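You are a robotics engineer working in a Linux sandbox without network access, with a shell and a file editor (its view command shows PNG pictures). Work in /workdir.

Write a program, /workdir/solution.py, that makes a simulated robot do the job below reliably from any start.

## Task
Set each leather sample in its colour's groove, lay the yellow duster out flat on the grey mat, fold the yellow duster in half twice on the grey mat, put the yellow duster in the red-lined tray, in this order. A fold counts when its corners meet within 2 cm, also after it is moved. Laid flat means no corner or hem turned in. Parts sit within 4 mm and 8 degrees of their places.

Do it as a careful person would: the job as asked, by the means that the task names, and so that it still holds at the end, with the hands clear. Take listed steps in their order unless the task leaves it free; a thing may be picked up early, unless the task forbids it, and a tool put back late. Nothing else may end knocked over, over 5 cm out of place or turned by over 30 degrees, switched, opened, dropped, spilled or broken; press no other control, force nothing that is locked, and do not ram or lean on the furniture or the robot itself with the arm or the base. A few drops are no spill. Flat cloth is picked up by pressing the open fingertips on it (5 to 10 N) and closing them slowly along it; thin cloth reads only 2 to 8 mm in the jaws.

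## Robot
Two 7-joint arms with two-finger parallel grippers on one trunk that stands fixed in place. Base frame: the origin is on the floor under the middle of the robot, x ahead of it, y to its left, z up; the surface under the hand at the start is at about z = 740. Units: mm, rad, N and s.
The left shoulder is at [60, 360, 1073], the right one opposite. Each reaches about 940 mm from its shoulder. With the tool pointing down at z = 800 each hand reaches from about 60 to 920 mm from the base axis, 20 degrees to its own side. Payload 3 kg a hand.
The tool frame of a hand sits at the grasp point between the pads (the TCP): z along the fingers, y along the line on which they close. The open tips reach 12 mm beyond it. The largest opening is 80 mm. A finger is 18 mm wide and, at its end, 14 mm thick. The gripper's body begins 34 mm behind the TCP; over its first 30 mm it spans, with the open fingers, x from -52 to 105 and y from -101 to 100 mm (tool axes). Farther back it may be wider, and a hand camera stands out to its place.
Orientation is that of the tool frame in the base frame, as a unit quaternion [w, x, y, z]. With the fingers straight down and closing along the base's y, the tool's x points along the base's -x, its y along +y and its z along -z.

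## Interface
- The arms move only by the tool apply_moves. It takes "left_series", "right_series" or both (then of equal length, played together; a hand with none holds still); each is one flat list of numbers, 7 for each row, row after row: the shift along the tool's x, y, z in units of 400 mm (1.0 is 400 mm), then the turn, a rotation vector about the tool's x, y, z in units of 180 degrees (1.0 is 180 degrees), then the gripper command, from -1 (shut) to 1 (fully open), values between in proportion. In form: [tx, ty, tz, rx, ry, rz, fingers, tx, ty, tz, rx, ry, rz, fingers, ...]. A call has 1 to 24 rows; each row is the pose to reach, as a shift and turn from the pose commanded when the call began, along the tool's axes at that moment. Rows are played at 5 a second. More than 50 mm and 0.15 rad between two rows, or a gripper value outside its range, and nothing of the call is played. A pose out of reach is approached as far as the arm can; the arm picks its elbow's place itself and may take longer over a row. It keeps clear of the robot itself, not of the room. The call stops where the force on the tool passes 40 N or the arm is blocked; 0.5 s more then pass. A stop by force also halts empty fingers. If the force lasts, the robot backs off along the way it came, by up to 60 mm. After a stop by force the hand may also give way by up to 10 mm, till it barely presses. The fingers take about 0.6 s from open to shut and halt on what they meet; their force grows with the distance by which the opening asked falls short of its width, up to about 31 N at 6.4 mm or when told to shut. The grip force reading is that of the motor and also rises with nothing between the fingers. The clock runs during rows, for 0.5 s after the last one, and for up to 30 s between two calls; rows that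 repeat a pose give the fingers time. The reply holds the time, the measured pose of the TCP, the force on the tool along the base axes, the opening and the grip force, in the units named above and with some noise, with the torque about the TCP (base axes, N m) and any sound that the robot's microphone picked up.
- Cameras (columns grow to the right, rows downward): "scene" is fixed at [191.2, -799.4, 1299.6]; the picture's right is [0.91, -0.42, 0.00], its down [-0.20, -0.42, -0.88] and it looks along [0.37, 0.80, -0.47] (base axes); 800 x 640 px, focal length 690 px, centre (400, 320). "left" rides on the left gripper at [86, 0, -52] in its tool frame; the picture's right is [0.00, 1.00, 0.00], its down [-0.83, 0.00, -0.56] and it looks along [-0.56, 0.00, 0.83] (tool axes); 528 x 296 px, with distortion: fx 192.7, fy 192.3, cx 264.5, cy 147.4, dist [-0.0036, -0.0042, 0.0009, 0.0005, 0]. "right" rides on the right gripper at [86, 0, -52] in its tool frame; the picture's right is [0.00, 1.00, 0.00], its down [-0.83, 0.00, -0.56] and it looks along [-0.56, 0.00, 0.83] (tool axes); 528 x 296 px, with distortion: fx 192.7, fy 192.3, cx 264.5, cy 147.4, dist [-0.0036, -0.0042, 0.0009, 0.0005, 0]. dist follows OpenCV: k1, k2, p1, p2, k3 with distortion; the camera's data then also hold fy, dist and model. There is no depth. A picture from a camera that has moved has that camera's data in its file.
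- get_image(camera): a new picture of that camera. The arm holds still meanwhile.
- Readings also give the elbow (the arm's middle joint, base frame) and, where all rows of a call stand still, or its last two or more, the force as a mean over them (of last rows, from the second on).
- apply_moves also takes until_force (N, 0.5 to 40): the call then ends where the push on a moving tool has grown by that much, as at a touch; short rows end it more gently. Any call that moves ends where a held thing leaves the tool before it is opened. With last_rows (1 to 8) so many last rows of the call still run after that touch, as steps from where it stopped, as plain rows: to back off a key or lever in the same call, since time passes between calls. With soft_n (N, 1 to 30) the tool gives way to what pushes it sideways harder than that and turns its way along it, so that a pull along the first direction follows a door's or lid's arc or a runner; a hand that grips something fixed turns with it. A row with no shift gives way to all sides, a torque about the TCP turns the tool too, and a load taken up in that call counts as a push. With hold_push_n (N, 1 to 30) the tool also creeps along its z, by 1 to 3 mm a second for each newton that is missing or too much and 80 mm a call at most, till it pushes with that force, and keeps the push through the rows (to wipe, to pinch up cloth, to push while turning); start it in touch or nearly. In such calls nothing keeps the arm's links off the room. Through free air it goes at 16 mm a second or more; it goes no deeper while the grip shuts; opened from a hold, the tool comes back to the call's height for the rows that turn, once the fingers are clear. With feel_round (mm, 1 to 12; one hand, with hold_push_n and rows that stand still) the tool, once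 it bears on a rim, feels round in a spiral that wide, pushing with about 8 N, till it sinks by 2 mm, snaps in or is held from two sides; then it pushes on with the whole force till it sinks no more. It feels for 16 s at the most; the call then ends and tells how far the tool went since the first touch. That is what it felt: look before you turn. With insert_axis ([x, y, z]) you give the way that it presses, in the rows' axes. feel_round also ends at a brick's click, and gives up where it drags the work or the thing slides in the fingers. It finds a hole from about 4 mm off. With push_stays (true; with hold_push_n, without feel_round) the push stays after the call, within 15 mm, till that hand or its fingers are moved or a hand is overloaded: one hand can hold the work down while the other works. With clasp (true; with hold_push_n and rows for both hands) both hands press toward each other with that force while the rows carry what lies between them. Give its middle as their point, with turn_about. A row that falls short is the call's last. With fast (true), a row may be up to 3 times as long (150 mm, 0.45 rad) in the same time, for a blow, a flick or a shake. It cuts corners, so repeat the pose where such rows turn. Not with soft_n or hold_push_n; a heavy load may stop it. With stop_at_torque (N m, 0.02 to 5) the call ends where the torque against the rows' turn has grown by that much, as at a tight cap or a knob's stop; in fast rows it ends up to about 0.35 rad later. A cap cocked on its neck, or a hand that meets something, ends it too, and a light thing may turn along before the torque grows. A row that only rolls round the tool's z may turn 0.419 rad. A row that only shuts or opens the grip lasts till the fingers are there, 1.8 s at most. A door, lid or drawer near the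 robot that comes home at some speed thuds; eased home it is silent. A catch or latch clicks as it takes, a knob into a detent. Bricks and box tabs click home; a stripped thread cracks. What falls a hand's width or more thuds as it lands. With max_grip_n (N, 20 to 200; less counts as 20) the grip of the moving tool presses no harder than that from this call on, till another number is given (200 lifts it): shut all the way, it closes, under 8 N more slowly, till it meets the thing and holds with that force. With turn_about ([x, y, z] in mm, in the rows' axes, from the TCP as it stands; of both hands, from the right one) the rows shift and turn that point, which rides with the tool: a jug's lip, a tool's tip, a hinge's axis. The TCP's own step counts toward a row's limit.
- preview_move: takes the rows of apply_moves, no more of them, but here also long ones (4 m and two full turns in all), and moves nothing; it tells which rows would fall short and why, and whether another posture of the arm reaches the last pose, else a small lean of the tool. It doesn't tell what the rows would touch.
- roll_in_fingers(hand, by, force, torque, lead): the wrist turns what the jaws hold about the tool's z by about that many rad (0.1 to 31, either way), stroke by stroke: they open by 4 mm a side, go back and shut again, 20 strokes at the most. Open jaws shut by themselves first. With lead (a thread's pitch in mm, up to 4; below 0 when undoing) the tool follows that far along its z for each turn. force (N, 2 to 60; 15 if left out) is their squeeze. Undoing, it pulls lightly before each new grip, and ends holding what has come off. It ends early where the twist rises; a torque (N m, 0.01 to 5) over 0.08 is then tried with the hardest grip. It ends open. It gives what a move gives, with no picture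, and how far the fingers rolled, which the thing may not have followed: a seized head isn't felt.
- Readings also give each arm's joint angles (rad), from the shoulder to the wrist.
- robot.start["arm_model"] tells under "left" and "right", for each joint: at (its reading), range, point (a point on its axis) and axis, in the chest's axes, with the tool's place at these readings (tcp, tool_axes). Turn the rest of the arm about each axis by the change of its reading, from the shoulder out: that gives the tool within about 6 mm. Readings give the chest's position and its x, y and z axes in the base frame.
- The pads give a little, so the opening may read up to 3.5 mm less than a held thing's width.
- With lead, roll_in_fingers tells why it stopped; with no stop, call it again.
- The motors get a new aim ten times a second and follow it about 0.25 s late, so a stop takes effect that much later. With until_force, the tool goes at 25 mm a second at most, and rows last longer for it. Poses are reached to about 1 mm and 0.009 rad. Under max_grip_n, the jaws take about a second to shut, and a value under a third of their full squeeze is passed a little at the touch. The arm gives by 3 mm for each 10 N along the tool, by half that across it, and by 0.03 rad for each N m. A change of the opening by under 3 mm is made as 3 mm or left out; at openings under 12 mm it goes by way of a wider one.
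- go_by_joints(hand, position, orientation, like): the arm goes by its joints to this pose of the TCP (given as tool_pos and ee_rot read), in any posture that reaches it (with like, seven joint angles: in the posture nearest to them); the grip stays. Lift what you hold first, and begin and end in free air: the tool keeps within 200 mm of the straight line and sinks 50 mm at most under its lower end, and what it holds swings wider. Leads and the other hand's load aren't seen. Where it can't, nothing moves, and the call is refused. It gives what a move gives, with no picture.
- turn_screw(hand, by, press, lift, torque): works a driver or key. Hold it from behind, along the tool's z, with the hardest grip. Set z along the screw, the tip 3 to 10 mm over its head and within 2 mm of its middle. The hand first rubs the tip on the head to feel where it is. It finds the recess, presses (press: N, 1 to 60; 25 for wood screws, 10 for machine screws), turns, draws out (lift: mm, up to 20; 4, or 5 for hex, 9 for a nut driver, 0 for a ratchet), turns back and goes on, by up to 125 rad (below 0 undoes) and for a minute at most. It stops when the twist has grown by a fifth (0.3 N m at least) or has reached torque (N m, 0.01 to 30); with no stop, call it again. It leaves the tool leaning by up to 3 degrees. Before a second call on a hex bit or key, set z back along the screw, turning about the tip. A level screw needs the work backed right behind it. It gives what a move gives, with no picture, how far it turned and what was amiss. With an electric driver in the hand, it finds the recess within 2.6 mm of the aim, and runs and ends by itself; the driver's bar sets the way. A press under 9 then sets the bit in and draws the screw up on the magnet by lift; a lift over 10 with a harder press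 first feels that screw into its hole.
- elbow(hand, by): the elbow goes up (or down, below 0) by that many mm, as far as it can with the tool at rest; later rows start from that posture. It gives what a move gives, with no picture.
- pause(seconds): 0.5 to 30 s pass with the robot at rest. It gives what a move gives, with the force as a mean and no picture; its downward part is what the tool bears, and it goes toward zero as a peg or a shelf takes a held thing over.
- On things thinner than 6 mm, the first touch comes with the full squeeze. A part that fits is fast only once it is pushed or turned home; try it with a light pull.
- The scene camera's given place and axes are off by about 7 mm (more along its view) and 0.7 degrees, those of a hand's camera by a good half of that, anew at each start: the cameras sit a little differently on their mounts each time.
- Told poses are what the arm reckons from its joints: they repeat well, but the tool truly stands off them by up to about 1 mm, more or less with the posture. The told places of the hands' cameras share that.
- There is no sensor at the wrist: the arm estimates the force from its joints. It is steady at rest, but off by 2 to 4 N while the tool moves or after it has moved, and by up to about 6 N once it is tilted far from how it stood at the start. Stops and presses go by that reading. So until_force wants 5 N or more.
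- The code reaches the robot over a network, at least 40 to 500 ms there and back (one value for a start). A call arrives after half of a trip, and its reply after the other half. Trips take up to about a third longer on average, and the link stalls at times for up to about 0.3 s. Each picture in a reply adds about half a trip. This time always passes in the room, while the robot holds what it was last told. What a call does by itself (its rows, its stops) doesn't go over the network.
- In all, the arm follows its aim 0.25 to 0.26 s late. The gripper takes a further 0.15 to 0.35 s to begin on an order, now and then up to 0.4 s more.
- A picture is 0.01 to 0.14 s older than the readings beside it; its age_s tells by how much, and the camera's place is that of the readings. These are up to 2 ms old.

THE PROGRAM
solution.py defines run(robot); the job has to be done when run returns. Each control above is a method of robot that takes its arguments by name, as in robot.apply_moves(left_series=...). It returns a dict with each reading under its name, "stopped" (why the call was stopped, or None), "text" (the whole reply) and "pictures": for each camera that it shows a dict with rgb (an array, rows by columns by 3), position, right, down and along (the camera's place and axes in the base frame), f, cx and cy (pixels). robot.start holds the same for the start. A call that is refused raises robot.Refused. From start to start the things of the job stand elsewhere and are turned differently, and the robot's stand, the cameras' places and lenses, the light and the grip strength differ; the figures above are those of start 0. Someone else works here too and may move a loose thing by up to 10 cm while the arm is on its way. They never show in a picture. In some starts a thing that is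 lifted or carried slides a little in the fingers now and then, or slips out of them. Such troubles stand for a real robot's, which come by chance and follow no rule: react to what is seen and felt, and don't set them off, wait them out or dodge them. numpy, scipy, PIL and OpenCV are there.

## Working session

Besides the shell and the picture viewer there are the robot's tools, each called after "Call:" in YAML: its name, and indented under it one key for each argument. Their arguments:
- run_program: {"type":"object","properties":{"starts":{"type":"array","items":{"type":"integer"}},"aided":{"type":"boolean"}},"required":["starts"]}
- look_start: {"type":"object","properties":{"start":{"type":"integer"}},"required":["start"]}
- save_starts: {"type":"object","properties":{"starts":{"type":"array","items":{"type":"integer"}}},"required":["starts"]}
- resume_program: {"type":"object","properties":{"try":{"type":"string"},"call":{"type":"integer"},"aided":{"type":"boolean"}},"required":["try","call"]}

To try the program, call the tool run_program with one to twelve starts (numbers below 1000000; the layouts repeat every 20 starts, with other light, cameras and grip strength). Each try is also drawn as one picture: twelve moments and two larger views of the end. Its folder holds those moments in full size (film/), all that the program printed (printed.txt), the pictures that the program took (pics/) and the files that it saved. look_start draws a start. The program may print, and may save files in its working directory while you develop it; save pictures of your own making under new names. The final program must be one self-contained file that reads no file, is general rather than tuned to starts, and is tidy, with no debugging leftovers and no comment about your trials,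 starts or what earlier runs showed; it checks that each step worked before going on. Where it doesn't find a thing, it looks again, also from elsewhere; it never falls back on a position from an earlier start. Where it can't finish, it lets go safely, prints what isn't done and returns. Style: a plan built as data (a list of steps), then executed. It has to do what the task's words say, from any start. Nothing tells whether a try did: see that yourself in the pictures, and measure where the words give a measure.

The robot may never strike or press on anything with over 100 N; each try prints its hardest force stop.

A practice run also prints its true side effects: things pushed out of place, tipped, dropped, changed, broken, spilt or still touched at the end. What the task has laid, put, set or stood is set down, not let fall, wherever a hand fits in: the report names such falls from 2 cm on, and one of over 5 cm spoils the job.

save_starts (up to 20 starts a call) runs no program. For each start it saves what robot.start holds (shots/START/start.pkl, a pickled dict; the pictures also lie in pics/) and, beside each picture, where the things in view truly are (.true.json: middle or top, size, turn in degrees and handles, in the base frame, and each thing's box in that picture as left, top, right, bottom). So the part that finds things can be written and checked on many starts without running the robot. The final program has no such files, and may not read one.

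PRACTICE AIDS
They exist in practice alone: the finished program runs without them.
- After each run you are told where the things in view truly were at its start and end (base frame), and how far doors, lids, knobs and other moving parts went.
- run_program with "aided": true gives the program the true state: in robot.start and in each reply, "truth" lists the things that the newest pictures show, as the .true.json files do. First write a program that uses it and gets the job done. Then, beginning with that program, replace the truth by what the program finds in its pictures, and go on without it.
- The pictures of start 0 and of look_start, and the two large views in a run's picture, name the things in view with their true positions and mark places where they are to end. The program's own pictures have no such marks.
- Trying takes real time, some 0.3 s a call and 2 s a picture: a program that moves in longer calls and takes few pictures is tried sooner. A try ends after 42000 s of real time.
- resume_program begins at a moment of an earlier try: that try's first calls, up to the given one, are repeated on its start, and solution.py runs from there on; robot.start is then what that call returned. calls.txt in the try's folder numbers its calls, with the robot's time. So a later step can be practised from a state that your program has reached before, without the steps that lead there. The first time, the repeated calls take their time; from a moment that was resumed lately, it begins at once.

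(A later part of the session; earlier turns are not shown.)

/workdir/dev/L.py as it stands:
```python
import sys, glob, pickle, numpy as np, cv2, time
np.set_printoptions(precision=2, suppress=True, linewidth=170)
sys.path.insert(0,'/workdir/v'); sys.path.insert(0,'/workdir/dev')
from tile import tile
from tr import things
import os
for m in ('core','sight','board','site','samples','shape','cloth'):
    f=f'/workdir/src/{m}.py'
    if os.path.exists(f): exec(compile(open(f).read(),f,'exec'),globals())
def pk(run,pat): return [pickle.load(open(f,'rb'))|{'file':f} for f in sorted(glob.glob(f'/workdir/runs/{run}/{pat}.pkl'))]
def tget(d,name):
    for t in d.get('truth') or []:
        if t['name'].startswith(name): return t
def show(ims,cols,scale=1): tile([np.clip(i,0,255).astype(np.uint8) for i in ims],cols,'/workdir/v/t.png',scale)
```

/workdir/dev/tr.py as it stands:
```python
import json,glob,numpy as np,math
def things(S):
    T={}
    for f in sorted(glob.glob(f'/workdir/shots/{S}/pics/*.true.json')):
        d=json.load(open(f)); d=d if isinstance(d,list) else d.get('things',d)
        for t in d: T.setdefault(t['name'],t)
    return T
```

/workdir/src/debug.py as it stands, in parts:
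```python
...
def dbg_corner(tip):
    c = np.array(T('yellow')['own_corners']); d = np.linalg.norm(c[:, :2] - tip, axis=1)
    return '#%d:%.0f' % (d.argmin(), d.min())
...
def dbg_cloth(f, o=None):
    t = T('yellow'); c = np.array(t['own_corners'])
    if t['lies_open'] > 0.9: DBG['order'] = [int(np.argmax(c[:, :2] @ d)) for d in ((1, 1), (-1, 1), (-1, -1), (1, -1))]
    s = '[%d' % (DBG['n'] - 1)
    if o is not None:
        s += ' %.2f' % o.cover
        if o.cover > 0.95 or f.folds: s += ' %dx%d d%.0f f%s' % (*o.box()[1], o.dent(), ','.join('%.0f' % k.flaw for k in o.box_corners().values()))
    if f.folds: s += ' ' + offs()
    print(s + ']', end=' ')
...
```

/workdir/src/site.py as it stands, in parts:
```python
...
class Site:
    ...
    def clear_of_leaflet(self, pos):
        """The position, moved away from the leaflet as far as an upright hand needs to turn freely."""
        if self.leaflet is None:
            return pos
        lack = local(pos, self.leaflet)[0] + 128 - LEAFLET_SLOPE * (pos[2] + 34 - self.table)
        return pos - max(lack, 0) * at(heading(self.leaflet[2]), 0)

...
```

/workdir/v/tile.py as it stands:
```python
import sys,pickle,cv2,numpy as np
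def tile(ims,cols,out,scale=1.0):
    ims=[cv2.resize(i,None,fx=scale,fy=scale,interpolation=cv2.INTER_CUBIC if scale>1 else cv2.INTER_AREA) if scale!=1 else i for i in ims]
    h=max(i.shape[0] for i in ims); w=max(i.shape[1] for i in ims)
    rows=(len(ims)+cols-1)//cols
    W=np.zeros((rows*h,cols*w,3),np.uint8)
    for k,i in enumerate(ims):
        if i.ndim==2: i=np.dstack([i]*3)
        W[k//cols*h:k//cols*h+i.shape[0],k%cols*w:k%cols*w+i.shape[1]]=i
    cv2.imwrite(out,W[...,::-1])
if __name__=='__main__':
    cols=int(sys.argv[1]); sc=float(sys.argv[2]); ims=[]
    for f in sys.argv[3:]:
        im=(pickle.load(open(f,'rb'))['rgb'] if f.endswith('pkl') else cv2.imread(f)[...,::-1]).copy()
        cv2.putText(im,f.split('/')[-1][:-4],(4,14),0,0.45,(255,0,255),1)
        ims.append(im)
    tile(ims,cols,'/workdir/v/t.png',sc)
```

Call:
run_program:
  starts: [4,5,6,8,12,15]
  aided: true

```text
start 4: the program ran to its end; ended at 1145 s after 453 calls; force stops 0; side effects: none; picture: runs/092_start4/film.png
truly, at the start (base frame, mm): grooved sample board middle [403.0, -454.0, 746.0], turned -87.0 degrees; tan leather sample middle [704.0, -443.0, 745.0], turned -90.0 degrees; black leather sample middle [551.0, -465.0, 745.0], turned -84.0 degrees; red leather sample middle [651.0, -532.0, 745.0], turned -103.0 degrees; teal leather sample middle [554.0, -370.0, 745.0], turned 71.0 degrees; brown studded leather sample middle [546.0, -520.0, 745.0], turned -117.0 degrees; silver glitter leather sample middle [545.0, -428.0, 745.0], turned -90.0 degrees; pink glitter leather sample middle [699.0, -375.0, 745.0], turned -87.0 degrees; yellow duster middle [703.0, 198.0, 756.0], its own corners [[764.0, 268.0, 741.0], [796.0, 193.0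, 741.0], [627.0, 170.0, 741.0], [678.0, 280.0, 741.0]], 26% lying open; grey mat top [517.0, -140.0, 742.0], turned 90.0 degrees; cloth tray top [435.0, 183.0, 744.0], turned -90.0 degrees; red-lined tray middle [435.0, 183.0, 752.0], turned -90.0 degrees; folded teal t-shirt middle [473.0, -702.0, 771.0], turned -89.0 degrees; folded teal t-shirt middle [476.0, -698.0, 750.0], turned -91.0 degrees
truly, at the end (base frame, mm): grooved sample board middle [403.0, -454.0, 746.0], turned -87.0 degrees; tan leather sample middle [704.0, -443.0, 745.0], turned -90.0 degrees; black leather sample middle [551.0, -465.0, 745.0], turned -84.0 degrees; red leather sample middle [651.0, -532.0, 745.0], turned -103.0 degrees; teal leather sample middle [554.0, -370.0, 745.0], turned 71.0 degrees; brown studded leather sample middle [546.0, -520.0, 745.0], turned -117.0 degrees; silver glitter leather sample middle [545.0, -428.0, 745.0], turned -90.0 degrees; pink glitter leather sample middle [699.0, -375.0, 745.0], turned -87.0 degrees; yellow duster middle [632.0, -66.0, 755.0], its own corners [[676.0, -239.0, 751.0], [593.0, -45.0, 743.0], [640.0, -55.0, 753.0], [542.0, -107.0, 760.0]], 26% lying open; grey mat top [517.0, -140.0, 742.0], turned 90.0 degrees; cloth tray top [435.0, 183.0, 744.0], turned -90.0 degrees; folded teal t-shirt middle [473.0, -702.0, 771.0], turned -89.0 degrees; folded teal t-shirt middle [476.0, -698.0, 750.0], turned -91.0 degrees; blue-lined tray middle [682.0, -705.0, 750.0], turned -90.0 degrees
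 w1.4 span 196>STOP 742.6 ['hang_and_lay:1608', 'lay_out:1619', 'open_up:1601', 'spread:1677'] stopped in row 7 (right hand): the held thing left the tool; the commanded pose is now the measured one
Could not lay the duster out flat on the mat yet: stopped in row 7 (right hand): the held thing left the tool; the commanded pose is now the measured one
[43 0.20] 
>> spread: flaws {'far': 138, 'right': 99} tip #0:9 w2.2 [44 0.31] A 149 [45. 71.] 0 293 #2:49 w10.4 span 264>319 [45 0.46] D 98 [251.  94.] 4 278 #1:2 w1.9 span 249>261 [46 0.57] 
>> spread: flaws {'far': 33, 'near': 34, 'left': 57, 'right': 108} tip #1:40 w3.2 [47 0.36] A 84 [ 35. 177.] 10 327 #3:9 w2.2 span 296>STOP 910.0 ['hang_and_lay:1608', 'open_up:1587', 'spread:1677', 'execute:1812'] stopped in row 9 (right hand): the held thing left the tool; the commanded pose is now the measured one
Could not lay the duster out flat on the mat yet: stopped in row 9 (right hand): the held thing left the tool; the commanded pose is now the measured one
[48 0.16] 
>> spread: flaws {'far': 148, 'near': 147, 'right': 154} tip #2:62 w2.0 [49 0.41] A 83 [128. 281.] 5 275 #1:3 w2.4 span 252>STOP 974.0 ['hang_and_lay:1608', 'open_up:1587', 'spread:1677', 'execute:1812'] stopped in row 8 (right hand): the held thing left the tool; the commanded pose is now the measured one
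Could not lay the duster out flat on the mat yet: stopped in row 8 (right hand): the held thing left the tool; the commanded pose is now the measured one
[51 0.16] 
>> spread: flaws {'far': 172, 'near': 133, 'left': 176, 'right': 141} tip #2:105 w10.8 untwist [-0.442, 0.506, 1.011, 1.639, -0.206, 1.576, 0.618] [0.141, 0.326, 0.281, 1.639, 0.073, 1.564, 0.405] None
[52 0.16] A 61 [33. 69.] 6 196 #0:7 w2.5 span 166>231 [53 0.19] D 112 [ 9. 69.] 1 224 #3:13 SHORT left travel [570. -45. 767.] [574. -50. 998.] 
STOP 1059.2 ['go:270', 'touch:277', 'press:1389', 'pinch:1408'] a move was refused: row 1 steps farther than a row can; nothing moved
Could not lay the duster out flat on the mat yet: a move was refused: row 1 steps farther than a row can; nothing moved
[55 0.24] 
>> spread: flaws {'far': 82, 'near': 62, 'left': 125} tip #2:86 w4.3 untwist [-0.272, 0.414, 0.78, 1.641, -0.094, 1.564, 0.531] [0.14, 0.323, 0.284, 1.641, 0.068, 1.562, 0.412] None
[56 0.17] A 54 [ 22. 152.] 6 243 #0:6 w2.2 span 216>230 [57 0.19] D 102 [15. 46.] 4 175 #3:12 Could not lay the duster out flat on the mat yet: no second corner has come free
[59 0.25] UNDONE 1144.5
2281

start 5: the program ran to its end; ended at 1034 s after 454 calls; force stops 0; side effects: none; picture: runs/092_start5/film.png
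truly, at the start (base frame, mm): grooved sample board middle [435.0, -215.0, 748.0], turned 81.0 degrees; tan leather sample middle [639.0, -195.0, 747.0], turned 19.0 degrees; black leather sample middle [488.0, -374.0, 745.0], turned -118.0 degrees; red leather sample middle [657.0, -319.0, 745.0], turned 100.0 degrees; teal leather sample middle [563.0, -209.0, 746.0], turned -44.0 degrees; brown studded leather sample middle [608.0, -380.0, 745.0], turned -86.0 degrees; silver glitter leather sample middle [623.0, -274.0, 745.0], turned -93.0 degrees; pink glitter leather sample middle [744.0, -261.0, 745.0], turned -119.0 degrees; yellow duster middle [758.0, 369.0, 756.0], its own corners [[832.0, 403.0, 741.0], [858.0, 330.0, 748.0], [662.0, 349.0, 741.0], [689.0, 439.0, 741.0]], 29% lying open; grey mat top [567.0, 10.0, 742.0], turned 90.0 degrees; cloth tray top [486.0, 311.0, 744.0], turned -88.0 degrees; red-lined tray middle [486.0, 311.0, 752.0], turned -88.0 degrees; sample leaflet middle [916.0, -205.0, 873.0], turned -90.0 degrees; folded teal t-shirt middle [522.0, -552.0, 771.0], turned -89.0 degrees; folded teal t-shirt middle [525.0, -548.0, 750.0], turned -91.0 degrees; blue-lined tray middle [732.0, -555.0, 750.0], turned -90.0 degrees
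truly, at the end (base frame, mm): grooved sample board middle [435.0, -215.0, 748.0], turned 81.0 degrees; tan leather sample middle [639.0, -195.0, 747.0], turned 16.0 degrees; black leather sample middle [488.0, -374.0, 745.0], turned -118.0 degrees; red leather sample middle [657.0, -319.0, 745.0], turned 100.0 degrees; teal leather sample middle [574.0, -217.0, 747.0], turned -16.0 degrees; brown studded leather sample middle [608.0, -380.0, 745.0], turned -86.0 degrees; silver glitter leather sample middle [623.0, -274.0, 745.0], turned -93.0 degrees; pink glitter leather sample middle [744.0, -261.0, 745.0], turned -119.0 degrees; yellow duster middle [483.0, 308.0, 751.0], its own corners [[421.0, 388.0, 760.0], [438.0, 375.0, 745.0], [429.0, 373.0, 745.0], [429.0, 370.0, 767.0]], 24% lying open; grey mat top [567.0, 10.0, 742.0], turned 90.0 degrees; cloth tray top [486.0, 311.0, 744.0], turned -88.0 degrees; red-lined tray middle [486.0, 311.0, 752.0], turned -88.0 degrees; folded teal t-shirt middle [522.0, -552.0, 771.0], turned -89.0 degrees; folded teal t-shirt middle [525.0, -548.0, 750.0], turned -91.0 degrees; pink tin middle [507.0, -755.0, 755.0], turned -90.0 degrees; blue-lined tray middle [732.0, -555.0, 750.0], turned -90.0 degrees
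0 [15 0.41] D 92 [249. 196.] 4 246 #1:2 w0.0 w0.9 span 230>263 [17 0.25] 
>> spread: flaws {'near': 127} tip #2:14 w2.7 [18 0.28] A 48 [63. 16.] 17 376 #0:18 w2.1 span 348>384 [19 0.40] D 99 [265. 188.] 5 276 #1:4 w2.1 span 255>264 [20 0.90] 
>> spread: flaws {'far': 24, 'near': 14, 'right': 6} w2.5 w2.5 span 266>263 [21 0.94] 
>> spread: flaws {'far': 18, 'near': 36, 'right': 25} w2.3 w1.7 span 254>263 [22 0.95] [23 0.96 299x297 d7 f6,10,4,3] [24 0.96 298x300 d8 f5,9,4,3] 
>> spread: flaws {'far': 13, 'near': 15, 'right': 6} w2.1 w2.5 span 266>264 [25 0.96 299x297 d9 f5,6,6,4] [26 0.97 299x299 d10 f5,5,5,5] [27 0.98 299x298 d3 f3,4,5,3] 
>> fold_first: w2.1 w2.5 [28 0.49 150x301 d7 f2,5,7,2 T2 2,-1,8 T1 -1,2,0] 
>> fold_second: z3.1 z3.5 w3.6 w9.7 (turned T2 0,-5,8 T1 6,-39,11 B1 33,-109,5 max 114) (open T2 0,-5,8 T1 10,-15,21 B1 34,-105,6 max 111) [31 0.24 152x149 d2 f3,3,2,2 T2 1,-4,5 T1 7,-4,15 B1 44,-101,7 max 110] 
>> put_away: z3.7 z5.9 w12.3 w2.7 12.3 2.5 (open T2 -25,-39,7 T1 -77,154,-18 B1 -86,77,-3 max 201) [38 0.25 137x208 d24 f6,7,7,1 T2 -25,-39,7 T1 -77,154,-18 B1 -86,77,-3 max 201] UNDONE 606.4

>> spread: flaws {} tip #3:109 w3.0 [39 0.32] A 83 [120. 152.] 5 285 #2:4 w2.9 span 260>STOP 652.7 ['hang_and_lay:1608', 'open_up:1587', 'spread:1677', 'execute:1812'] stopped in row 12 (left hand): the held thing left the tool; the commanded pose is now the measured one
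Could not lay the duster out flat on the mat yet: stopped in row 12 (left hand): the held thing left the tool; the commanded pose is now the measured one
[41 0.16] 
>> spread: flaws {'far': 159, 'left': 131, 'right': 177} tip #2:15 w2.9 [42 0.32] A 75 [ 58. 248.] 10 255 #3:9 w2.1 span 235>384 [43 0.47] D 91 [ 77. 212.] 3 253 #0:3 w0.0 w2.1 span 240>263 [44 0.93] [45 0.95 296x300 d9 f5,13,5,2] [46 0.95 297x300 d9 f6,14,5,3] 
>> spread: flaws {'far': 14, 'near': 18} w2.5 w2.5 span 260>264 [47 0.95] [48 0.97 297x300 d5 f6,5,3,2] [49 0.97 297x301 d5 f6,5,3,4] 
>> fold_first: w2.5 w2.5 [50 0.48 152x302 d9 f3,3,2,2 T2 4,-3,1 T1 0,-2,6] 
>> fold_second: z3.0 z3.3 w4.6 w2.1 (turned T2 5,-4,1 T1 -92,88,-4) (open T2 4,-2,1 T1 -90,120,-3) untwist [-2.313, 1.016, 2.096, 2.719, -0.887, 1.257, 0.452] [-0.244, -0.534, -0.003, 2.794, 0.0, 0.874, -0.241] None
[53 0.25 153x151 d3 f1,5,2,3 T2 2,-2,1 T1 9,5,5 B1 100,-111,10 max 150] 
>> put_away: z4.5 z5.2 w3.8 w7.6 3.8 2.3 (open T2 9,2,0 T1 -8,15,15 B1 0,-3,22 max 26) [60 0.24 144x163 d8 f2,0,7,13 T2 9,2,0 T1 -8,15,15 B1 0,-3,22 max 26] [] 1033.6
1742

start 6: the program ran to its end; ended at 880 s after 357 calls; force stops 1, the hardest at 40 N; side effects: none; picture: runs/092_start6/film.png
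truly, at the start (base frame, mm): grooved sample board middle [345.0, -317.0, 748.0], turned -80.0 degrees; tan leather sample middle [697.0, -302.0, 745.0], turned 176.0 degrees; black leather sample middle [543.0, -418.0, 745.0], turned -80.0 degrees; red leather sample middle [642.0, -485.0, 745.0], turned -106.0 degrees; teal leather sample middle [505.0, -327.0, 745.0], turned -99.0 degrees; brown studded leather sample middle [439.0, -485.0, 745.0], turned -79.0 degrees; silver glitter leather sample middle [499.0, -376.0, 745.0], turned -85.0 degrees; pink glitter leather sample middle [604.0, -336.0, 745.0], turned -35.0 degrees; yellow duster middle [638.0, 241.0, 757.0], its own corners [[724.0, 275.0, 741.0], [723.0, 190.0, 741.0], [563.0, 280.0, 741.0], [645.0, 333.0, 741.0]], 22% lying open; grey mat top [467.0, -90.0, 742.0], turned 90.0 degrees; cloth tray top [387.0, 206.0, 744.0], turned -91.0 degrees; red-lined tray middle [387.0, 206.0, 752.0], turned -91.0 degrees; sample leaflet middle [816.0, -305.0, 873.0], turned -90.0 degrees
truly, at the end (base frame, mm): grooved sample board middle [345.0, -317.0, 748.0], turned -80.0 degrees; tan leather sample middle [697.0, -302.0, 745.0], turned 176.0 degrees; black leather sample middle [543.0, -418.0, 745.0], turned -80.0 degrees; red leather sample middle [642.0, -485.0, 745.0], turned -106.0 degrees; teal leather sample middle [505.0, -327.0, 745.0], turned -99.0 degrees; brown studded leather sample middle [439.0, -485.0, 745.0], turned -79.0 degrees; silver glitter leather sample middle [499.0, -376.0, 745.0], turned -85.0 degrees; pink glitter leather sample middle [604.0, -336.0, 745.0], turned -35.0 degrees; yellow duster middle [385.0, 207.0, 749.0], its own corners [[329.0, 288.0, 745.0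], [340.0, 254.0, 748.0], [328.0, 286.0, 753.0], [328.0, 285.0, 751.0]], 25% lying open; grey mat top [467.0, -90.0, 742.0], turned 90.0 degrees; cloth tray top [387.0, 206.0, 744.0], turned -91.0 degrees; red-lined tray middle [387.0, 206.0, 752.0], turned -91.0 degrees; folded teal t-shirt middle [423.0, -652.0, 771.0], turned -89.0 degrees; folded teal t-shirt middle [426.0, -648.0, 750.0], turned -91.0 degrees; blue-lined tray middle [632.0, -655.0, 750.0], turned -90.0 degrees; pink tin middle [407.0, -855.0, 755.0], turned -90.0 degrees
296x297 d6 f4,3,3,3] untwist [0.545, -0.73, -0.927, 2.693, -0.658, 1.051, 0.136] [-0.393, -0.456, 0.01, 2.731, 0.01, 0.873, -0.391] None
[18 0.97 299x300 d5 f6,3,3,4] [19 0.98 299x301 d4 f4,3,3,3] 
>> fold_first: w2.2 w2.2 [20 0.49 151x301 d6 f1,4,3,2 T2 -3,-6,0 T1 0,-2,2] 
>> fold_second: z3.9 z2.6 w1.8 w2.2 (turned T2 -2,-6,-1 T1 -59,93,23) (open T2 -2,-6,0 T1 13,2,4 B1 56,-118,5 max 131) [23 0.25 153x151 d4 f3,6,2,1 T2 -2,-6,0 T1 11,3,3 B1 74,-80,2 max 109] 
>> put_away: z4.5 z5.1 STOP 399.3 ['gather:1400', 'scoop:1416', 'put_away:1753', 'execute:1812'] stopped in row 9 (right hand): the held thing left the tool; the commanded pose is now the measured one
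Could not put the duster in the red-lined tray yet: stopped in row 9 (right hand): the held thing left the tool; the commanded pose is now the measured one
[26 0.24 148x150 d3 f3,6,2,3 T2 -3,-6,0 T1 5,3,3 B1 4,-7,8 max 12] UNDONE 409.5

>> spread: flaws {'far': 112, 'near': 102, 'right': 102} tip #0:139 w2.2 [27 0.27] A 99 [ 41. 117.] 0 284 #2:2 w2.2 span 253>330 [28 0.59] D 95 [248. 262.] 2 267 #3:1 w2.2 span 243>261 [29 0.66] 
>> spread: flaws {'far': 42, 'near': 54, 'right': 65} w2.6 w1.8 span 258>263 [30 0.78] 
>> spread: flaws {'far': 41, 'near': 45, 'right': 45} w2.4 STOP 577.5 ['gather:1400', 'pinch:1409', 'catch:1442', 'take_corner:1458'] stopped in row 3 (right hand): the force on the tool passed its limit at 40 N (the readings are from after the
Could not lay the duster out flat on the mat yet: stopped in row 3 (right hand): the force on the tool passed its limit at 40 N (the readings are from after the stop); the commanded pose is now the measured one
[31 0.78] 
>> spread: flaws {'far': 30, 'near': 46, 'right': 45} w2.9 w2.0 span 235>262 [32 0.90] 
>> spread: flaws {'far': 22, 'near': 13, 'left': 14, 'right': 32} w1.8 w2.2 span 243>261 [33 0.96 296x298 d6 f5,8,2,9] untwist [-1.1, -0.623, 0.737, 2.719, 0.492, 0.967, -0.757] [-0.387, -0.476, 0.012, 2.742, 0.007, 0.874, -0.379] None
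[34 0.97 299x298 d7 f4,5,3,9] [35 0.97 298x299 d5 f5,5,2,6] 
>> fold_first: w2.2 w2.2 [36 0.49 151x305 d7 f2,2,1,5 T2 0,-9,7 T1 -3,-7,3] 
>> fold_second: z3.7 z2.8 w8.6 w3.3 (turned T2 0,-10,4 T1 2,-48,15 B1 79,-103,9 max 130) (open T2 1,-8,6 T1 5,-6,9 B1 82,-94,11 max 125) [39 0.25 151x152 d3 f2,6,2,3 T2 -1,-6,4 T1 7,2,5 B1 86,-85,11 max 121] 
>> put_away: z4.4 z4.8 w3.1 w2.0 3.1 2.0 (open T2 -1,-3,6 T1 -1,-2,8 B1 11,-34,3 max 36) [46 0.24 150x153 d4 f4,4,1,5 T2 -1,-3,6 T1 -1,-2,8 B1 11,-34,3 max 36] [] 879.9
1474

start 8: the program ran to its end; ended at 816 s after 335 calls; force stops 0; side effects: none; picture: runs/092_start8/film.png
truly, at the start (base frame, mm): grooved sample board middle [512.0, -200.0, 748.0], turned 109.0 degrees; tan leather sample middle [776.0, -293.0, 745.0], turned -94.0 degrees; black leather sample middle [656.0, -348.0, 745.0], turned -92.0 degrees; red leather sample middle [795.0, -345.0, 745.0], turned -91.0 degrees; teal leather sample middle [474.0, -371.0, 745.0], turned -101.0 degrees; brown studded leather sample middle [714.0, -391.0, 745.0], turned 93.0 degrees; silver glitter leather sample middle [668.0, -302.0, 745.0], turned -100.0 degrees; pink glitter leather sample middle [775.0, -244.0, 745.0], turned 105.0 degrees; yellow duster middle [827.0, 297.0, 759.0], its own corners [[906.0, 349.0, 741.0], [915.0, 251.0, 748.0], [754.0, 309.0, 743.0], [841.0, 380.0, 741.0]], 26% lying open; grey mat top [617.0, 10.0, 742.0], turned 90.0 degrees; cloth tray top [532.0, 339.0, 744.0], turned -91.0 degrees; pink tin middle [557.0, -755.0, 755.0], turned -90.0 degrees; red-lined tray middle [532.0, 339.0, 752.0], turned -91.0 degrees; folded teal t-shirt middle [573.0, -552.0, 771.0], turned -89.0 degrees; folded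 teal t-shirt middle [576.0, -548.0, 750.0], turned -91.0 degrees
truly, at the end (base frame, mm): grooved sample board middle [512.0, -200.0, 748.0], turned 109.0 degrees; tan leather sample middle [776.0, -293.0, 745.0], turned -94.0 degrees; black leather sample middle [656.0, -348.0, 745.0], turned -92.0 degrees; red leather sample middle [795.0, -345.0, 745.0], turned -91.0 degrees; teal leather sample middle [474.0, -371.0, 745.0], turned -101.0 degrees; brown studded leather sample middle [714.0, -391.0, 745.0], turned 93.0 degrees; silver glitter leather sample middle [668.0, -302.0, 745.0], turned -100.0 degrees; pink glitter leather sample middle [775.0, -244.0, 745.0], turned 105.0 degrees; yellow duster middle [625.0, 73.0, 744.0], its own corners [[558.0, -76.0, 745.0], [558.0, 217.0, 742.0], [571.0, 226.0, 750.0], [567.0, -61.0, 744.0]], 50% lying open; grey mat top [617.0, 10.0, 742.0], turned 90.0 degrees; cloth tray top [532.0, 339.0, 744.0], turned -91.0 degrees; sample leaflet middle [961.0, -277.0, 873.0], turned -88.0 degrees; red-lined tray middle [532.0, 339.0, 752.0], turned -91.0 degrees

>> get_bearings: SHORT left get_bearings [ 684.   10. 1110.] [ 641.    4. 1119.] 
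SHORT left get_bearings [ 624.  -50. 1000.] [ 637.    3. 1114.] 
SHORT left get_bearings [637.  -6. 960.] [ 636.    3. 1099.] 
left [] 754.1 SHORT right get_bearings [ 677.   11. 1110.] [ 659.  -19. 1106.] 
SHORT right get_bearings [ 618.   71. 1000.] [ 653.  -12. 1097.] 
right [] 754.7 [11 0.22] 
>> spread: flaws {} tip #2:44 w4.0 [14 0.30] A 90 [52. 81.] 3 280 #0:2 w2.0 span 254>363 [15 0.38] D 105 [246. 207.] 1 251 #3:26 w2.2 span 232>253 [16 0.92] 
>> spread: flaws {'far': 21, 'near': 21, 'right': 30} w2.4 w2.4 span 250>265 [17 0.92] [18 0.94] [19 0.95 296x298 d7 f4,2,1,9] 
>> spread: flaws {'far': 22, 'near': 3, 'left': 5} w2.0 w2.0 span 264>264 [20 0.95] [21 0.95 295x297 d8 f3,4,3,2] [22 0.97 298x297 d5 f1,4,3,1] 
>> fold_first: w2.0 w2.2 [23 0.48 149x300 d8 f3,4,4,2 T2 2,4,2 T1 -2,7,6] 
>> fold_second: SHORT right execute [570. -81. 780.] [ 500. -172.  876.] 
SHORT left execute [689. -79. 780.] [748.   9. 874.] 
SHORT left travel [689. -65. 769.] [706. -40. 804.] 
Could not fold the duster in half again yet: the hand does not reach the spot
UNDONE 383.4
[24 0.48 149x299 d8 f3,4,3,1 T2 2,4,2 T1 -2,7,6] 
>> spread: flaws {'far': 9, 'near': 7, 'right': 99} tip #0:145 w0.0 w2.0 [25 0.39] A 106 [99. 29.] 1 259 #3:8 w2.0 span 227>286 [26 0.48] D 97 [141. 267.] 1 203 #2:2 w2.0 span 187>224 [27 0.45] 
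>> spread: flaws {'far': 71, 'near': 161, 'left': 36} tip #3:20 w2.6 [28 0.27] A 76 [71. 21.] 9 291 #1:27 w2.8 span 259>360 [29 0.35] D 97 [177. 111.] 0 228 #2:3 w2.0 span 198>239 [30 0.75] 
>> spread: flaws {'far': 37, 'near': 4, 'left': 37, 'right': 58} w2.8 w2.6 span 253>262 [31 0.91] [32 0.93] [33 0.95] 
>> spread: flaws {'far': 7, 'near': 8, 'left': 12, 'right': 7} w1.8 w2.2 span 258>264 [34 0.95 298x294 d8 f5,2,2,3] [35 0.97 299x296 d6 f4,2,4,3] [36 0.97 299x296 d4 f4,2,3,4] 
>> fold_first: w2.4 w2.2 [37 0.48 151x304 d9 f2,8,4,1 T2 13,9,8 T1 9,15,-1] 
>> fold_second: SHORT right execute [572. -76. 780.] [ 502. -167.  875.] 
SHORT left execute [688. -71. 780.] [748.  15. 874.] 
SHORT left touch [688. -57. 753.] [688. -52. 766.] 
SHORT right travel [572. -62. 769.] [561. -79. 787.] 
Could not fold the duster in half again yet: the hand does not reach the spot
UNDONE 816.3
1317

start 12: the program ran to its end; ended at 1192 s after 498 calls; force stops 1, the hardest at 72 N; side effects: none; picture: runs/092_start12/film.png
truly, at the start (base frame, mm): grooved sample board middle [358.0, -151.0, 748.0], turned 107.0 degrees; tan leather sample middle [635.0, -360.0, 745.0], turned 64.0 degrees; black leather sample middle [515.0, -278.0, 745.0], turned -91.0 degrees; red leather sample middle [631.0, -275.0, 745.0], turned 91.0 degrees; teal leather sample middle [551.0, -184.0, 745.0], turned -93.0 degrees; brown studded leather sample middle [495.0, -332.0, 745.0], turned -116.0 degrees; silver glitter leather sample middle [548.0, -240.0, 745.0], turned -88.0 degrees; pink glitter leather sample middle [647.0, -195.0, 745.0], turned 137.0 degrees; yellow duster middle [670.0, 343.0, 758.0], its own corners [[750.0, 363.0, 741.0], [762.0, 294.0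, 752.0], [581.0, 367.0, 741.0], [661.0, 433.0, 741.0]], 25% lying open; grey mat top [467.0, 60.0, 742.0], turned 90.0 degrees; cloth tray top [373.0, 380.0, 744.0], turned -86.0 degrees; sample leaflet middle [817.0, -173.0, 873.0], turned -90.0 degrees; red-lined tray middle [373.0, 380.0, 752.0], turned -86.0 degrees; folded teal t-shirt middle [423.0, -502.0, 771.0], turned -89.0 degrees; blue-lined tray middle [632.0, -505.0, 750.0], turned -90.0 degrees; folded teal t-shirt middle [426.0, -498.0, 750.0], turned -91.0 degrees
truly, at the end (base frame, mm): grooved sample board middle [358.0, -151.0, 748.0], turned 107.0 degrees; tan leather sample middle [635.0, -360.0, 745.0], turned 64.0 degrees; black leather sample middle [515.0, -278.0, 745.0], turned -91.0 degrees; red leather sample middle [631.0, -275.0, 745.0], turned 91.0 degrees; teal leather sample middle [551.0, -184.0, 745.0], turned -93.0 degrees; brown studded leather sample middle [495.0, -332.0, 745.0], turned -116.0 degrees; silver glitter leather sample middle [548.0, -240.0, 745.0], turned -88.0 degrees; pink glitter leather sample middle [647.0, -195.0, 745.0], turned 137.0 degrees; yellow duster middle [439.0, 111.0, 744.0], its own corners [[585.0, -40.0, 745.0], [566.0, 256.0, 754.0], [310.0, 269.0, 744.0], [288.0, -30.0, 744.0]], 95% lying open; grey mat top [467.0, 60.0, 742.0], turned 90.0 degrees; cloth tray top [372.0, 380.0, 744.0], turned -86.0 degrees; red-lined tray middle [372.0, 380.0, 752.0], turned -86.0 degrees; sample leaflet middle [817.0, -173.0, 873.0], turned -90.0 degrees
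 w2.6 w4.1 2.6 4.1 (open T2 -5,9,1 T1 4,7,5 B1 10,11,18 max 23) [40 0.25 154x154 d3 f3,4,3,3 T2 -5,9,1 T1 4,7,5 B1 10,11,18 max 23] [] 717.1

>> spread: flaws {} tip #0:200 w1.9 [41 0.21] A 108 [76. 17.] 7 181 #2:8 Could not lay the duster out flat on the mat yet: no corner has come free
[43 0.25] 
>> spread: flaws {'far': 113, 'near': 148, 'right': 118} tip #1:2 w3.1 [44 0.19] A 128 [11. 41.] 1 222 #0:12 SHORT right travel [463. 202. 766.] [478. 173. 863.] 
Could not lay the duster out flat on the mat yet: the hand does not reach the spot
[46 0.24] 
>> spread: flaws {'near': 147, 'left': 25} tip #0:42 w7.9 [47 0.42] A 89 [177. 105.] 4 342 #2:4 w2.2 span 310>364 [48 0.40] D 96 [236. 253.] 5 247 #1:4 w2.2 span 222>240 [49 0.82] 
>> spread: flaws {'far': 50, 'near': 15, 'right': 34} w1.9 w1.9 span 234>240 [50 0.94] SHORT left travel [ 534.  117. 1088.] [313. 233. 886.] 
untwist [-0.661, 0.201, 1.265, 2.555, 2.742, -0.571, -3.643] [-0.215, -0.597, 0.953, 3.033, 0.798, 0.658, -1.487] None
untwist [-1.496, -0.375, 1.593, 1.728, 0.4, 1.817, 0.042] [0.206, 0.04, 0.099, 1.754, 0.122, 1.726, 0.307] None
[52 0.93] [53 0.93] 
>> spread: flaws {'far': 13, 'near': 14, 'right': 4} w2.4 w2.4 span 264>262 [54 0.94] SHORT left travel [ 529.  106. 1088.] [316. 242. 882.] 
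untwist [-0.721, 0.234, 1.309, 2.569, 2.672, -0.571, -3.648] [-0.29, -0.602, 1.007, 3.033, 0.859, 0.658, -1.616] None
untwist [-1.504, -0.501, 1.536, 1.709, 0.485, 1.871, -0.028] [0.18, 0.047, 0.138, 1.742, 0.115, 1.737, 0.319] None
[56 0.92] [57 0.93] 
>> spread: flaws {'far': 13, 'near': 9} w2.4 w2.4 span 261>262 untwist [1.606, 0.517, -1.41, 1.773, 0.557, 1.717, 0.07] [0.417, 0.138, 0.012, 1.808, 0.159, 1.562, 0.4] None
[58 0.96 296x299 d4 f6,3,2,4] SHORT left travel [ 533.  116. 1088.] [312. 246. 885.] 
untwist [-0.747, 0.211, 1.321, 2.574, 2.716, -0.574, -3.651] [-0.333, -0.686, 1.07, 3.033, 0.927, 0.74, -1.614] None
untwist [-1.36, -0.59, 1.354, 1.812, 0.531, 1.894, -0.098] [0.284, -0.044, 0.03, 1.854, 0.124, 1.717, 0.316] None
[60 0.98 298x301 d6 f7,5,3,4] [61 0.98 301x298 d5 f3,4,3,2] 
>> fold_first: STOP 1187.9 ['gather:1400', 'pinch:1409', 'catch:1442', 'fold_first:1713'] stopped in row 10 (left hand): the force on the tool passed its limit at 72 N (the readings are from after the
Could not fold the duster in half yet: stopped in row 10 (left hand): the force on the tool passed its limit at 72 N (the readings are from after the stop); the commanded pose is now the measured one
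UNDONE 1191.5
1937

start 15: the program ran to its end; ended at 792 s after 360 calls; force stops 1, the hardest at 52 N; side effects: none; picture: runs/092_start15/film.png
truly, at the start (base frame, mm): grooved sample board middle [483.0, -407.0, 746.0], turned -92.0 degrees; tan leather sample middle [744.0, -396.0, 745.0], turned -101.0 degrees; black leather sample middle [760.0, -529.0, 745.0], turned -78.0 degrees; red leather sample middle [738.0, -470.0, 745.0], turned -88.0 degrees; teal leather sample middle [617.0, -321.0, 745.0], turned -80.0 degrees; brown studded leather sample middle [610.0, -467.0, 745.0], turned -81.0 degrees; silver glitter leather sample middle [612.0, -385.0, 745.0], turned -61.0 degrees; pink glitter leather sample middle [758.0, -342.0, 745.0], turned -82.0 degrees; yellow duster middle [734.0, 233.0, 755.0], its own corners [[827.0, 280.0, 741.0], [839.0, 195.0, 753.0], [641.0, 223.0, 741.0], [668.0, 307.0, 742.0]], 29% lying open; grey mat top [567.0, -90.0, 742.0], turned 90.0 degrees; cloth tray top [480.0, 243.0, 744.0], turned -90.0 degrees; red-lined tray middle [480.0, 243.0, 752.0], turned -90.0 degrees; folded teal t-shirt middle [523.0, -652.0, 771.0], turned -89.0 degrees; sample leaflet middle [918.0, -279.0, 873.0], turned -91.0 degrees; folded teal t-shirt middle [526.0, -648.0, 750.0], turned -91.0 degrees; blue-lined tray middle [732.0, -655.0, 750.0], turned -90.0 degrees
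truly, at the end (base frame, mm): grooved sample board middle [483.0, -407.0, 746.0], turned -92.0 degrees; tan leather sample middle [744.0, -396.0, 745.0], turned -101.0 degrees; black leather sample middle [760.0, -529.0, 745.0], turned -78.0 degrees; red leather sample middle [738.0, -470.0, 745.0], turned -88.0 degrees; teal leather sample middle [617.0, -321.0, 745.0], turned -80.0 degrees; brown studded leather sample middle [610.0, -467.0, 745.0], turned -81.0 degrees; silver glitter leather sample middle [612.0, -385.0, 745.0], turned -61.0 degrees; pink glitter leather sample middle [758.0, -342.0, 745.0], turned -82.0 degrees; yellow duster middle [563.0, -76.0, 744.0], its own corners [[418.0, 76.0, 745.0], [713.0, 58.0, 743.0], [702.0, -229.0, 747.0], [407.0, -216.0, 743.0]], 97% lying open; grey mat top [567.0, -90.0, 742.0], turned 90.0 degrees; cloth tray top [480.0, 243.0, 744.0], turned -90.0 degrees; folded teal t-shirt middle [523.0, -652.0, 771.0], turned -89.0 degrees; folded teal t-shirt middle [526.0, -648.0, 750.0], turned -91.0 degrees; pink tin middle [507.0, -855.0, 755.0], turned -90.0 degrees; blue-lined tray middle [732.0, -655.0, 750.0], turned -90.0 degrees
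.0 w3.3 (turned T2 -2,-1,0 T1 2,-39,8 B1 12,-88,6 max 89) (open T2 -2,1,0 T1 3,-12,14 B1 14,-58,40 max 73) [23 0.25 151x150 d3 f2,2,3,3 T2 -2,1,0 T1 0,0,8 B1 0,-19,6 max 21] 
>> put_away: z4.5 z4.6 w4.0 w2.4 3.1 2.4 (open T2 -9,36,0 T1 -36,32,0 B1 -35,18,9 max 48) untwist [0.365, -0.613, -0.749, 2.707, -0.499, 0.969, 0.005] [-0.386, -0.463, 0.01, 2.733, 0.003, 0.866, -0.386] None
[30 0.25 150x161 d7 f2,4,5,7 T2 -9,36,0 T1 -36,32,0 B1 -35,18,9 max 48] [] 359.0

>> spread: flaws {} tip #1:132 w2.9 [31 0.20] A 97 [ 35. 129.] 4 172 #1:89 Could not lay the duster out flat on the mat yet: no corner has come free
[33 0.25] 
>> spread: flaws {'near': 127} tip #1:85 w2.0 [34 0.43] A 115 [123. 277.] 1 283 #3:10 w2.2 span 252>277 [35 0.49] D 91 [204. 231.] 3 223 #0:7 SHORT left travel [ 530. -101.  767.] [590. -46. 962.] 
Could not lay the duster out flat on the mat yet: the hand does not reach the spot
[36 0.51] 
>> spread: flaws {'far': 30, 'near': 35, 'left': 164, 'right': 50} tip #1:10 w1.8 untwist [-0.143, 0.682, 0.824, 1.295, -0.251, 1.688, 0.651] [0.185, 0.559, 0.319, 1.3, 0.019, 1.665, 0.49] None
[37 0.35] A 79 [40. 16.] 7 290 #3:15 w10.1 span 259>280 [38 0.46] D 93 [111. 196.] 4 171 #0:7 Could not lay the duster out flat on the mat yet: no second corner has come free
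[40 0.50] 
>> spread: flaws {'far': 26, 'near': 71, 'left': 136, 'right': 78} tip #1:78 w2.6 [41 0.37] A 156 [58. 10.] 0 272 #3:5 w2.0 span 241>291 [42 0.46] D 85 [128.  80.] 6 174 #0:5 Could not lay the duster out flat on the mat yet: no second corner has come free
[44 0.49] 
>> spread: flaws {'far': 61, 'near': 40, 'left': 147, 'right': 90} tip #1:13 w2.0 untwist [-0.087, 0.648, 0.728, 1.3, -0.194, 1.676, 0.618] [0.188, 0.553, 0.318, 1.307, 0.019, 1.66, 0.489] None
[45 0.38] A 94 [ 23. 105.] 10 325 #3:17 w2.0 span 297>382 [46 0.33] D 77 [ 40. 175.] 9 226 #0:12 w2.4 span 218>265 [47 0.80] 
>> spread: flaws {'far': 37, 'near': 19, 'left': 41, 'right': 38} w2.2 STOP 700.4 ['gather:1400', 'pinch:1409', 'catch:1442', 'take_corner:1458'] stopped in row 2 (right hand): the force on the tool passed its limit at 52 N (the readings are from after the
Could not lay the duster out flat on the mat yet: stopped in row 2 (right hand): the force on the tool passed its limit at 52 N (the readings are from after the stop); the commanded pose is now the measured one
[48 0.82] 
>> spread: flaws {'far': 44, 'near': 15, 'left': 34, 'right': 37} w2.2 w1.8 span 249>263 [49 0.92] [50 0.93] [51 0.94] UNDONE 791.9
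1473
```

```bash
cd /workdir/runs; for s in 4 12 15; do echo "== $s"; grep -v "^untwist\|^SHORT" 092_start$s/printed.txt | grep -A1 "fold_\|put_away" | grep -v "^>> spread\|^--" | cut -c1-250 | head -7; done; grep -c "left the tool" 092_*/printed.txt; grep -n "1187\|118[0-6]" 092_start12/calls.txt | tail -5; cd ../dev; python3 - <<'E'
from L import *
for r in (5,6,15,12,4):
    run='092_start%d'%r; calls=[l.split() for l in open(f'/workdir/runs/{run}/calls.txt')]
    ims=[c[0] for c in calls if c[3]=='get_image']
    print(r,[(f.split('/')[-1][:-4],ims[int(f.split('/')[-1][:3])-1]) for f in sorted(glob.glob(f'/workdir/runs/{run}/*turned.pkl'))])
E
```

```text
== 4
>> fold_first: w2.2 w2.2 untwist [0.351, -0.586, -0.796, 2.679, -0.503, 0.965, -0.052] [-0.424, -0.424, -0.012, 2.704, -0.014, 0.866, -0.431] None
[26 0.49 149x303 d5 f3,5,2,1 T2 7,1,14 T1 -3,5,2] 
>> fold_second: z3.6 z2.8 w4.0 w3.4 (turned T2 4,-3,14 T1 6,-36,16 B1 2,-35,10 max 40) (open T2 1,2,4 T1 1,0,16 B1 -3,-10,21 max 23) [29 0.25 154x152 d4 f4,1,2,2 T2 1,3,1 T1 -1,12,7 B1 -7,10,16 max 20] 
>> put_away: z4.3 z8.1 w4.2 w3.5 4.1 3.1 (open T2 38,20,4 T1 12,-8,-15) [36 0.31 143x234 d21 f1,1,29,23 T2 38,20,4 T1 12,-8,-15] UNDONE 589.1

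== 12
>> fold_first: w2.4 w1.9 untwist [-1.773, -0.707, 2.042, 1.885, 0.719, 1.433, -0.045] [0.365, 0.374, 0.061, 1.93, 0.148, 1.21, 0.347] None
[30 0.49 151x304 d4 f2,2,4,2 T2 -2,6,3 T1 -3,6,5] 
>> fold_second: z2.8 z4.0 w3.1 w2.9 (turned T2 -3,0,7 T1 11,-35,23 B1 2,-36,7 max 43) (open T2 -3,2,3 T1 14,-1,9 B1 12,-12,26 max 31) untwist [-2.211, 1.082, 2.077, 2.719, -0.922, 1.307, 0.548] [-0.168, -0.546, -0.007, 2.796, 0.0, 0.888, -0.173] None
[33 0.25 154x152 d4 f3,5,2,3 T2 -2,2,2 T1 11,3,3 B1 9,2,17 max 19] 
>> put_away: z4.2 z5.4 w2.6 w4.1 2.6 4.1 (open T2 -5,9,1 T1 4,7,5 B1 10,11,18 max 23) [40 0.25 154x154 d3 f3,4,3,3 T2 -5,9,1 T1 4,7,5 B1 10,11,18 max 23] [] 717.1

>> fold_first: STOP 1187.9 ['gather:1400', 'pinch:1409', 'catch:1442', 'fold_first:1713'] stopped in row 10 (left hand): the force on the tool passed its limit at 72 N (the readings are from after the
== 15
>> fold_first: w2.2 w2.0 [20 0.49 151x303 d5 f1,2,3,2 T2 -1,5,0 T1 -2,6,0] 
>> fold_second: z3.6 z2.7 w2.0 w3.3 (turned T2 -2,-1,0 T1 2,-39,8 B1 12,-88,6 max 89) (open T2 -2,1,0 T1 3,-12,14 B1 14,-58,40 max 73) [23 0.25 151x150 d3 f2,2,3,3 T2 -2,1,0 T1 0,0,8 B1 0,-19,6 max 21] 
>> put_away: z4.5 z4.6 w4.0 w2.4 3.1 2.4 (open T2 -9,36,0 T1 -36,32,0 B1 -35,18,9 max 48) untwist [0.365, -0.613, -0.749, 2.707, -0.499, 0.969, 0.005] [-0.386, -0.463, 0.01, 2.733, 0.003, 0.866, -0.386] None
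[30 0.25 150x161 d7 f2,4,5,7 T2 -9,36,0 T1 -36,32,0 B1 -35,18,9 max 48] [] 359.0
092_start12/printed.txt:0
092_start15/printed.txt:0
092_start4/printed.txt:8
092_start5/printed.txt:2
092_start6/printed.txt:2
092_start8/printed.txt:0
492:492 1180.8 s apply_moves
493:493 1181.8 s apply_moves
494:494 1184.1 s apply_moves
495:495 1187.9 s apply_moves
5 [('029_r_turned', '222'), ('051_r_turned', '405')]
6 [('021_l_turned', '133'), ('037_l_turned', '309')]
15 [('021_l_turned', '127')]
12 [('031_r_turned', '257')]
4 [('027_l_turned', '199')]
```

```bash
cd /workdir/dev; python3 - <<'E'
from L import *
a=[]
for r,ns in ((12,(31,32,33,40)),(4,(27,28,29,36)),(15,(21,22,23,30)),(6,(23,39,46,26)),(5,(31,53,60,28))):
    for i,n in enumerate(ns):
        d=pk('092_start%d'%r,'%03d_*'%n)[0]; im=np.asarray(d['rgb']); top=d['position'][2]>900
        c=cv2.resize(im[30:190,140:387] if top else im[126:296,133:396],(340,220),interpolation=cv2.INTER_CUBIC); cv2.putText(c,'%d:%d'%(r,n),(4,14),0,0.5,(255,60,255),1); a.append(c)
show(a,4)
for r in (12,6,5):
    print(r,[[int(c[2]-742) for c in tget(d,'yellow')['own_corners']] for d in pk('092_start%d'%r,'*') if tget(d,'yellow') and tget(d,'yellow')['lies_open']>0.93])
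E
```

```text
12 [[1, 2, 16, 2], [1, 3, 11, 1], [17, 14, 3, 10], [17, 15, 1, 7], [14, 10, 2, 7], [7, 9, 9, 11], [9, 8, 4, 11], [9, 8, 4, 11], [4, 8, 6, 7], [1, 1, 17, 14], [1, 1, 17, 15], [1, 1, 17, 15], [1, 1, 11, 4], [8, 15, 3, 2], [5, 15, 2, 2], [5, 15, 2, 2], [4, 12, 2, 2]]
6 [[15, 16, 1, 3], [14, 16, 1, 3], [8, 9, 1, 3], [1, 1, 13, 14], [1, 1, 4, 10], [1, 1, 4, 10]]
5 [[15, 1, -1, 12], [10, 1, -1, 10], [10, 2, -1, 9], [7, 2, -1, 6], [13, 22, 7, 1], [14, 22, 6, 1], [10, 16, 6, 1], [2, 1, 0, 8], [1, 1, 0, 8], [1, 1, 0, 8], [1, 1, 2, 1], [2, 1, 1, 5], [2, 1, 1, 5]]
```

View /workdir/v/t.png

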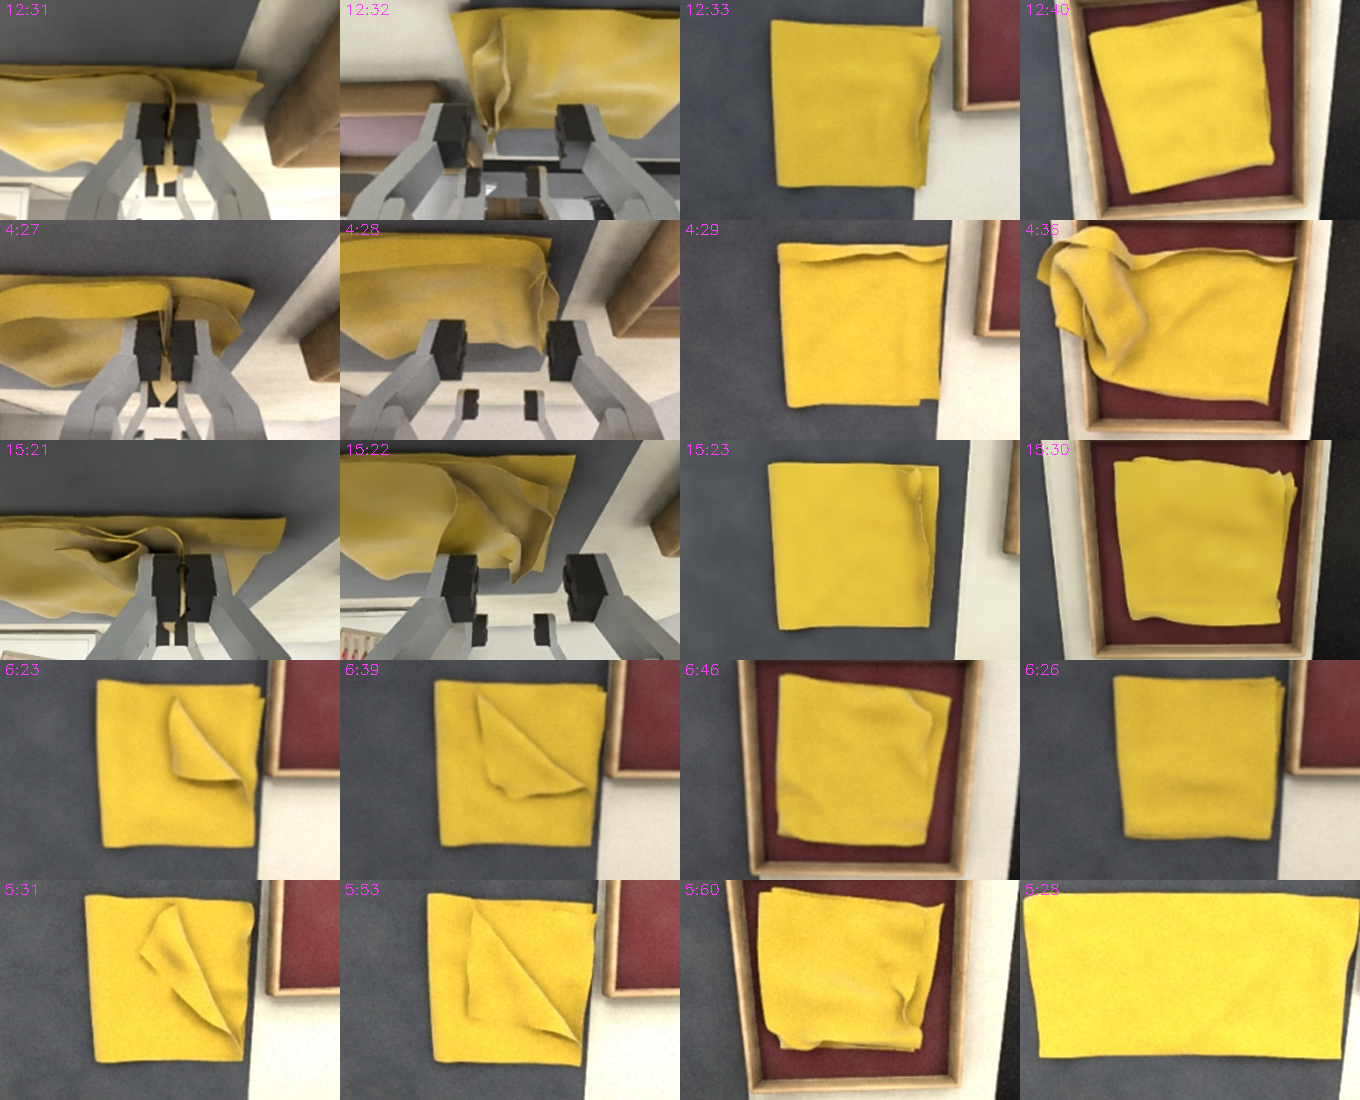

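```bash
cd /workdir/runs; grep -h -o "w[0-9.]* \(span [0-9]*>\)\?STOP [0-9.]* \['[a-z_]*:[0-9]*', '[a-z_]*.*row [0-9]* ([a-z]* hand): the held" 092_start[456]/printed.txt | sed "s/', '[a-z_]*:[0-9]*', '[a-z_:0-9]*'\] stopped in//"; grep -c "left the tool" 0[56]*/printed.txt | grep -v ":0"; sed -n 1604,1612p 092_start4/solution.py | cut -c1-140; grep -c "span" 092_start4/printed.txt;  grep -o "span [0-9>]*" 092_start4/printed.txt | tr '\n' ' '; echo;  grep -o "span [0-9>]*" 063_start4/printed.txt | tr '\n' ' '
```

```text
w2.8 span 236>STOP 638.3 ['hang_and_lay:1608', 'open_up:1587 row 8 (right hand): the held
w1.4 span 196>STOP 742.6 ['hang_and_lay:1608', 'lay_out:1619 row 7 (right hand): the held
w2.2 span 296>STOP 910.0 ['hang_and_lay:1608', 'open_up:1587 row 9 (right hand): the held
w2.4 span 252>STOP 974.0 ['hang_and_lay:1608', 'open_up:1587 row 8 (right hand): the held
w2.9 span 260>STOP 652.7 ['hang_and_lay:1608', 'open_up:1587 row 12 (left hand): the held
063_start8/printed.txt:2
        """Hangs the duster from both hands, pulls it taut and draws it down on to the mat, to x = end of the frame."""
        start = end - 320
        self.raise_and_carry(frame, start, 295, self.between_hands()[1], rise_first=0.4)
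        print('span %.0f' % self.between_hands()[1], end='>')  #DBG
        taut = self.arms.move({side: [pose] for side, pose in self.pair(frame, start, 295, widest).items()}, 4, until_force=6)
        span = self.between_hands()[1] - 4 * taut
        print('%.0f' % span, end=' ')  #DBG
        self.both(self.pair(frame, start, 294, span), self.pair(frame, end - 40, 38, span, pitch=pitch),
                  self.pair(frame, end, 23, span, pitch=pitch), step=22)
11
span 309>365 span 225>263 span 343>384 span 220>264 span 243>252 span 265>263 span 236> span 242>296 span 196> span 264>319 span 249>261 span 296> span 252> span 166>231 span 216>230 
span 315>383 span 251>262 span 249>263 span 259>264 span 249>264 span 243>263 
```

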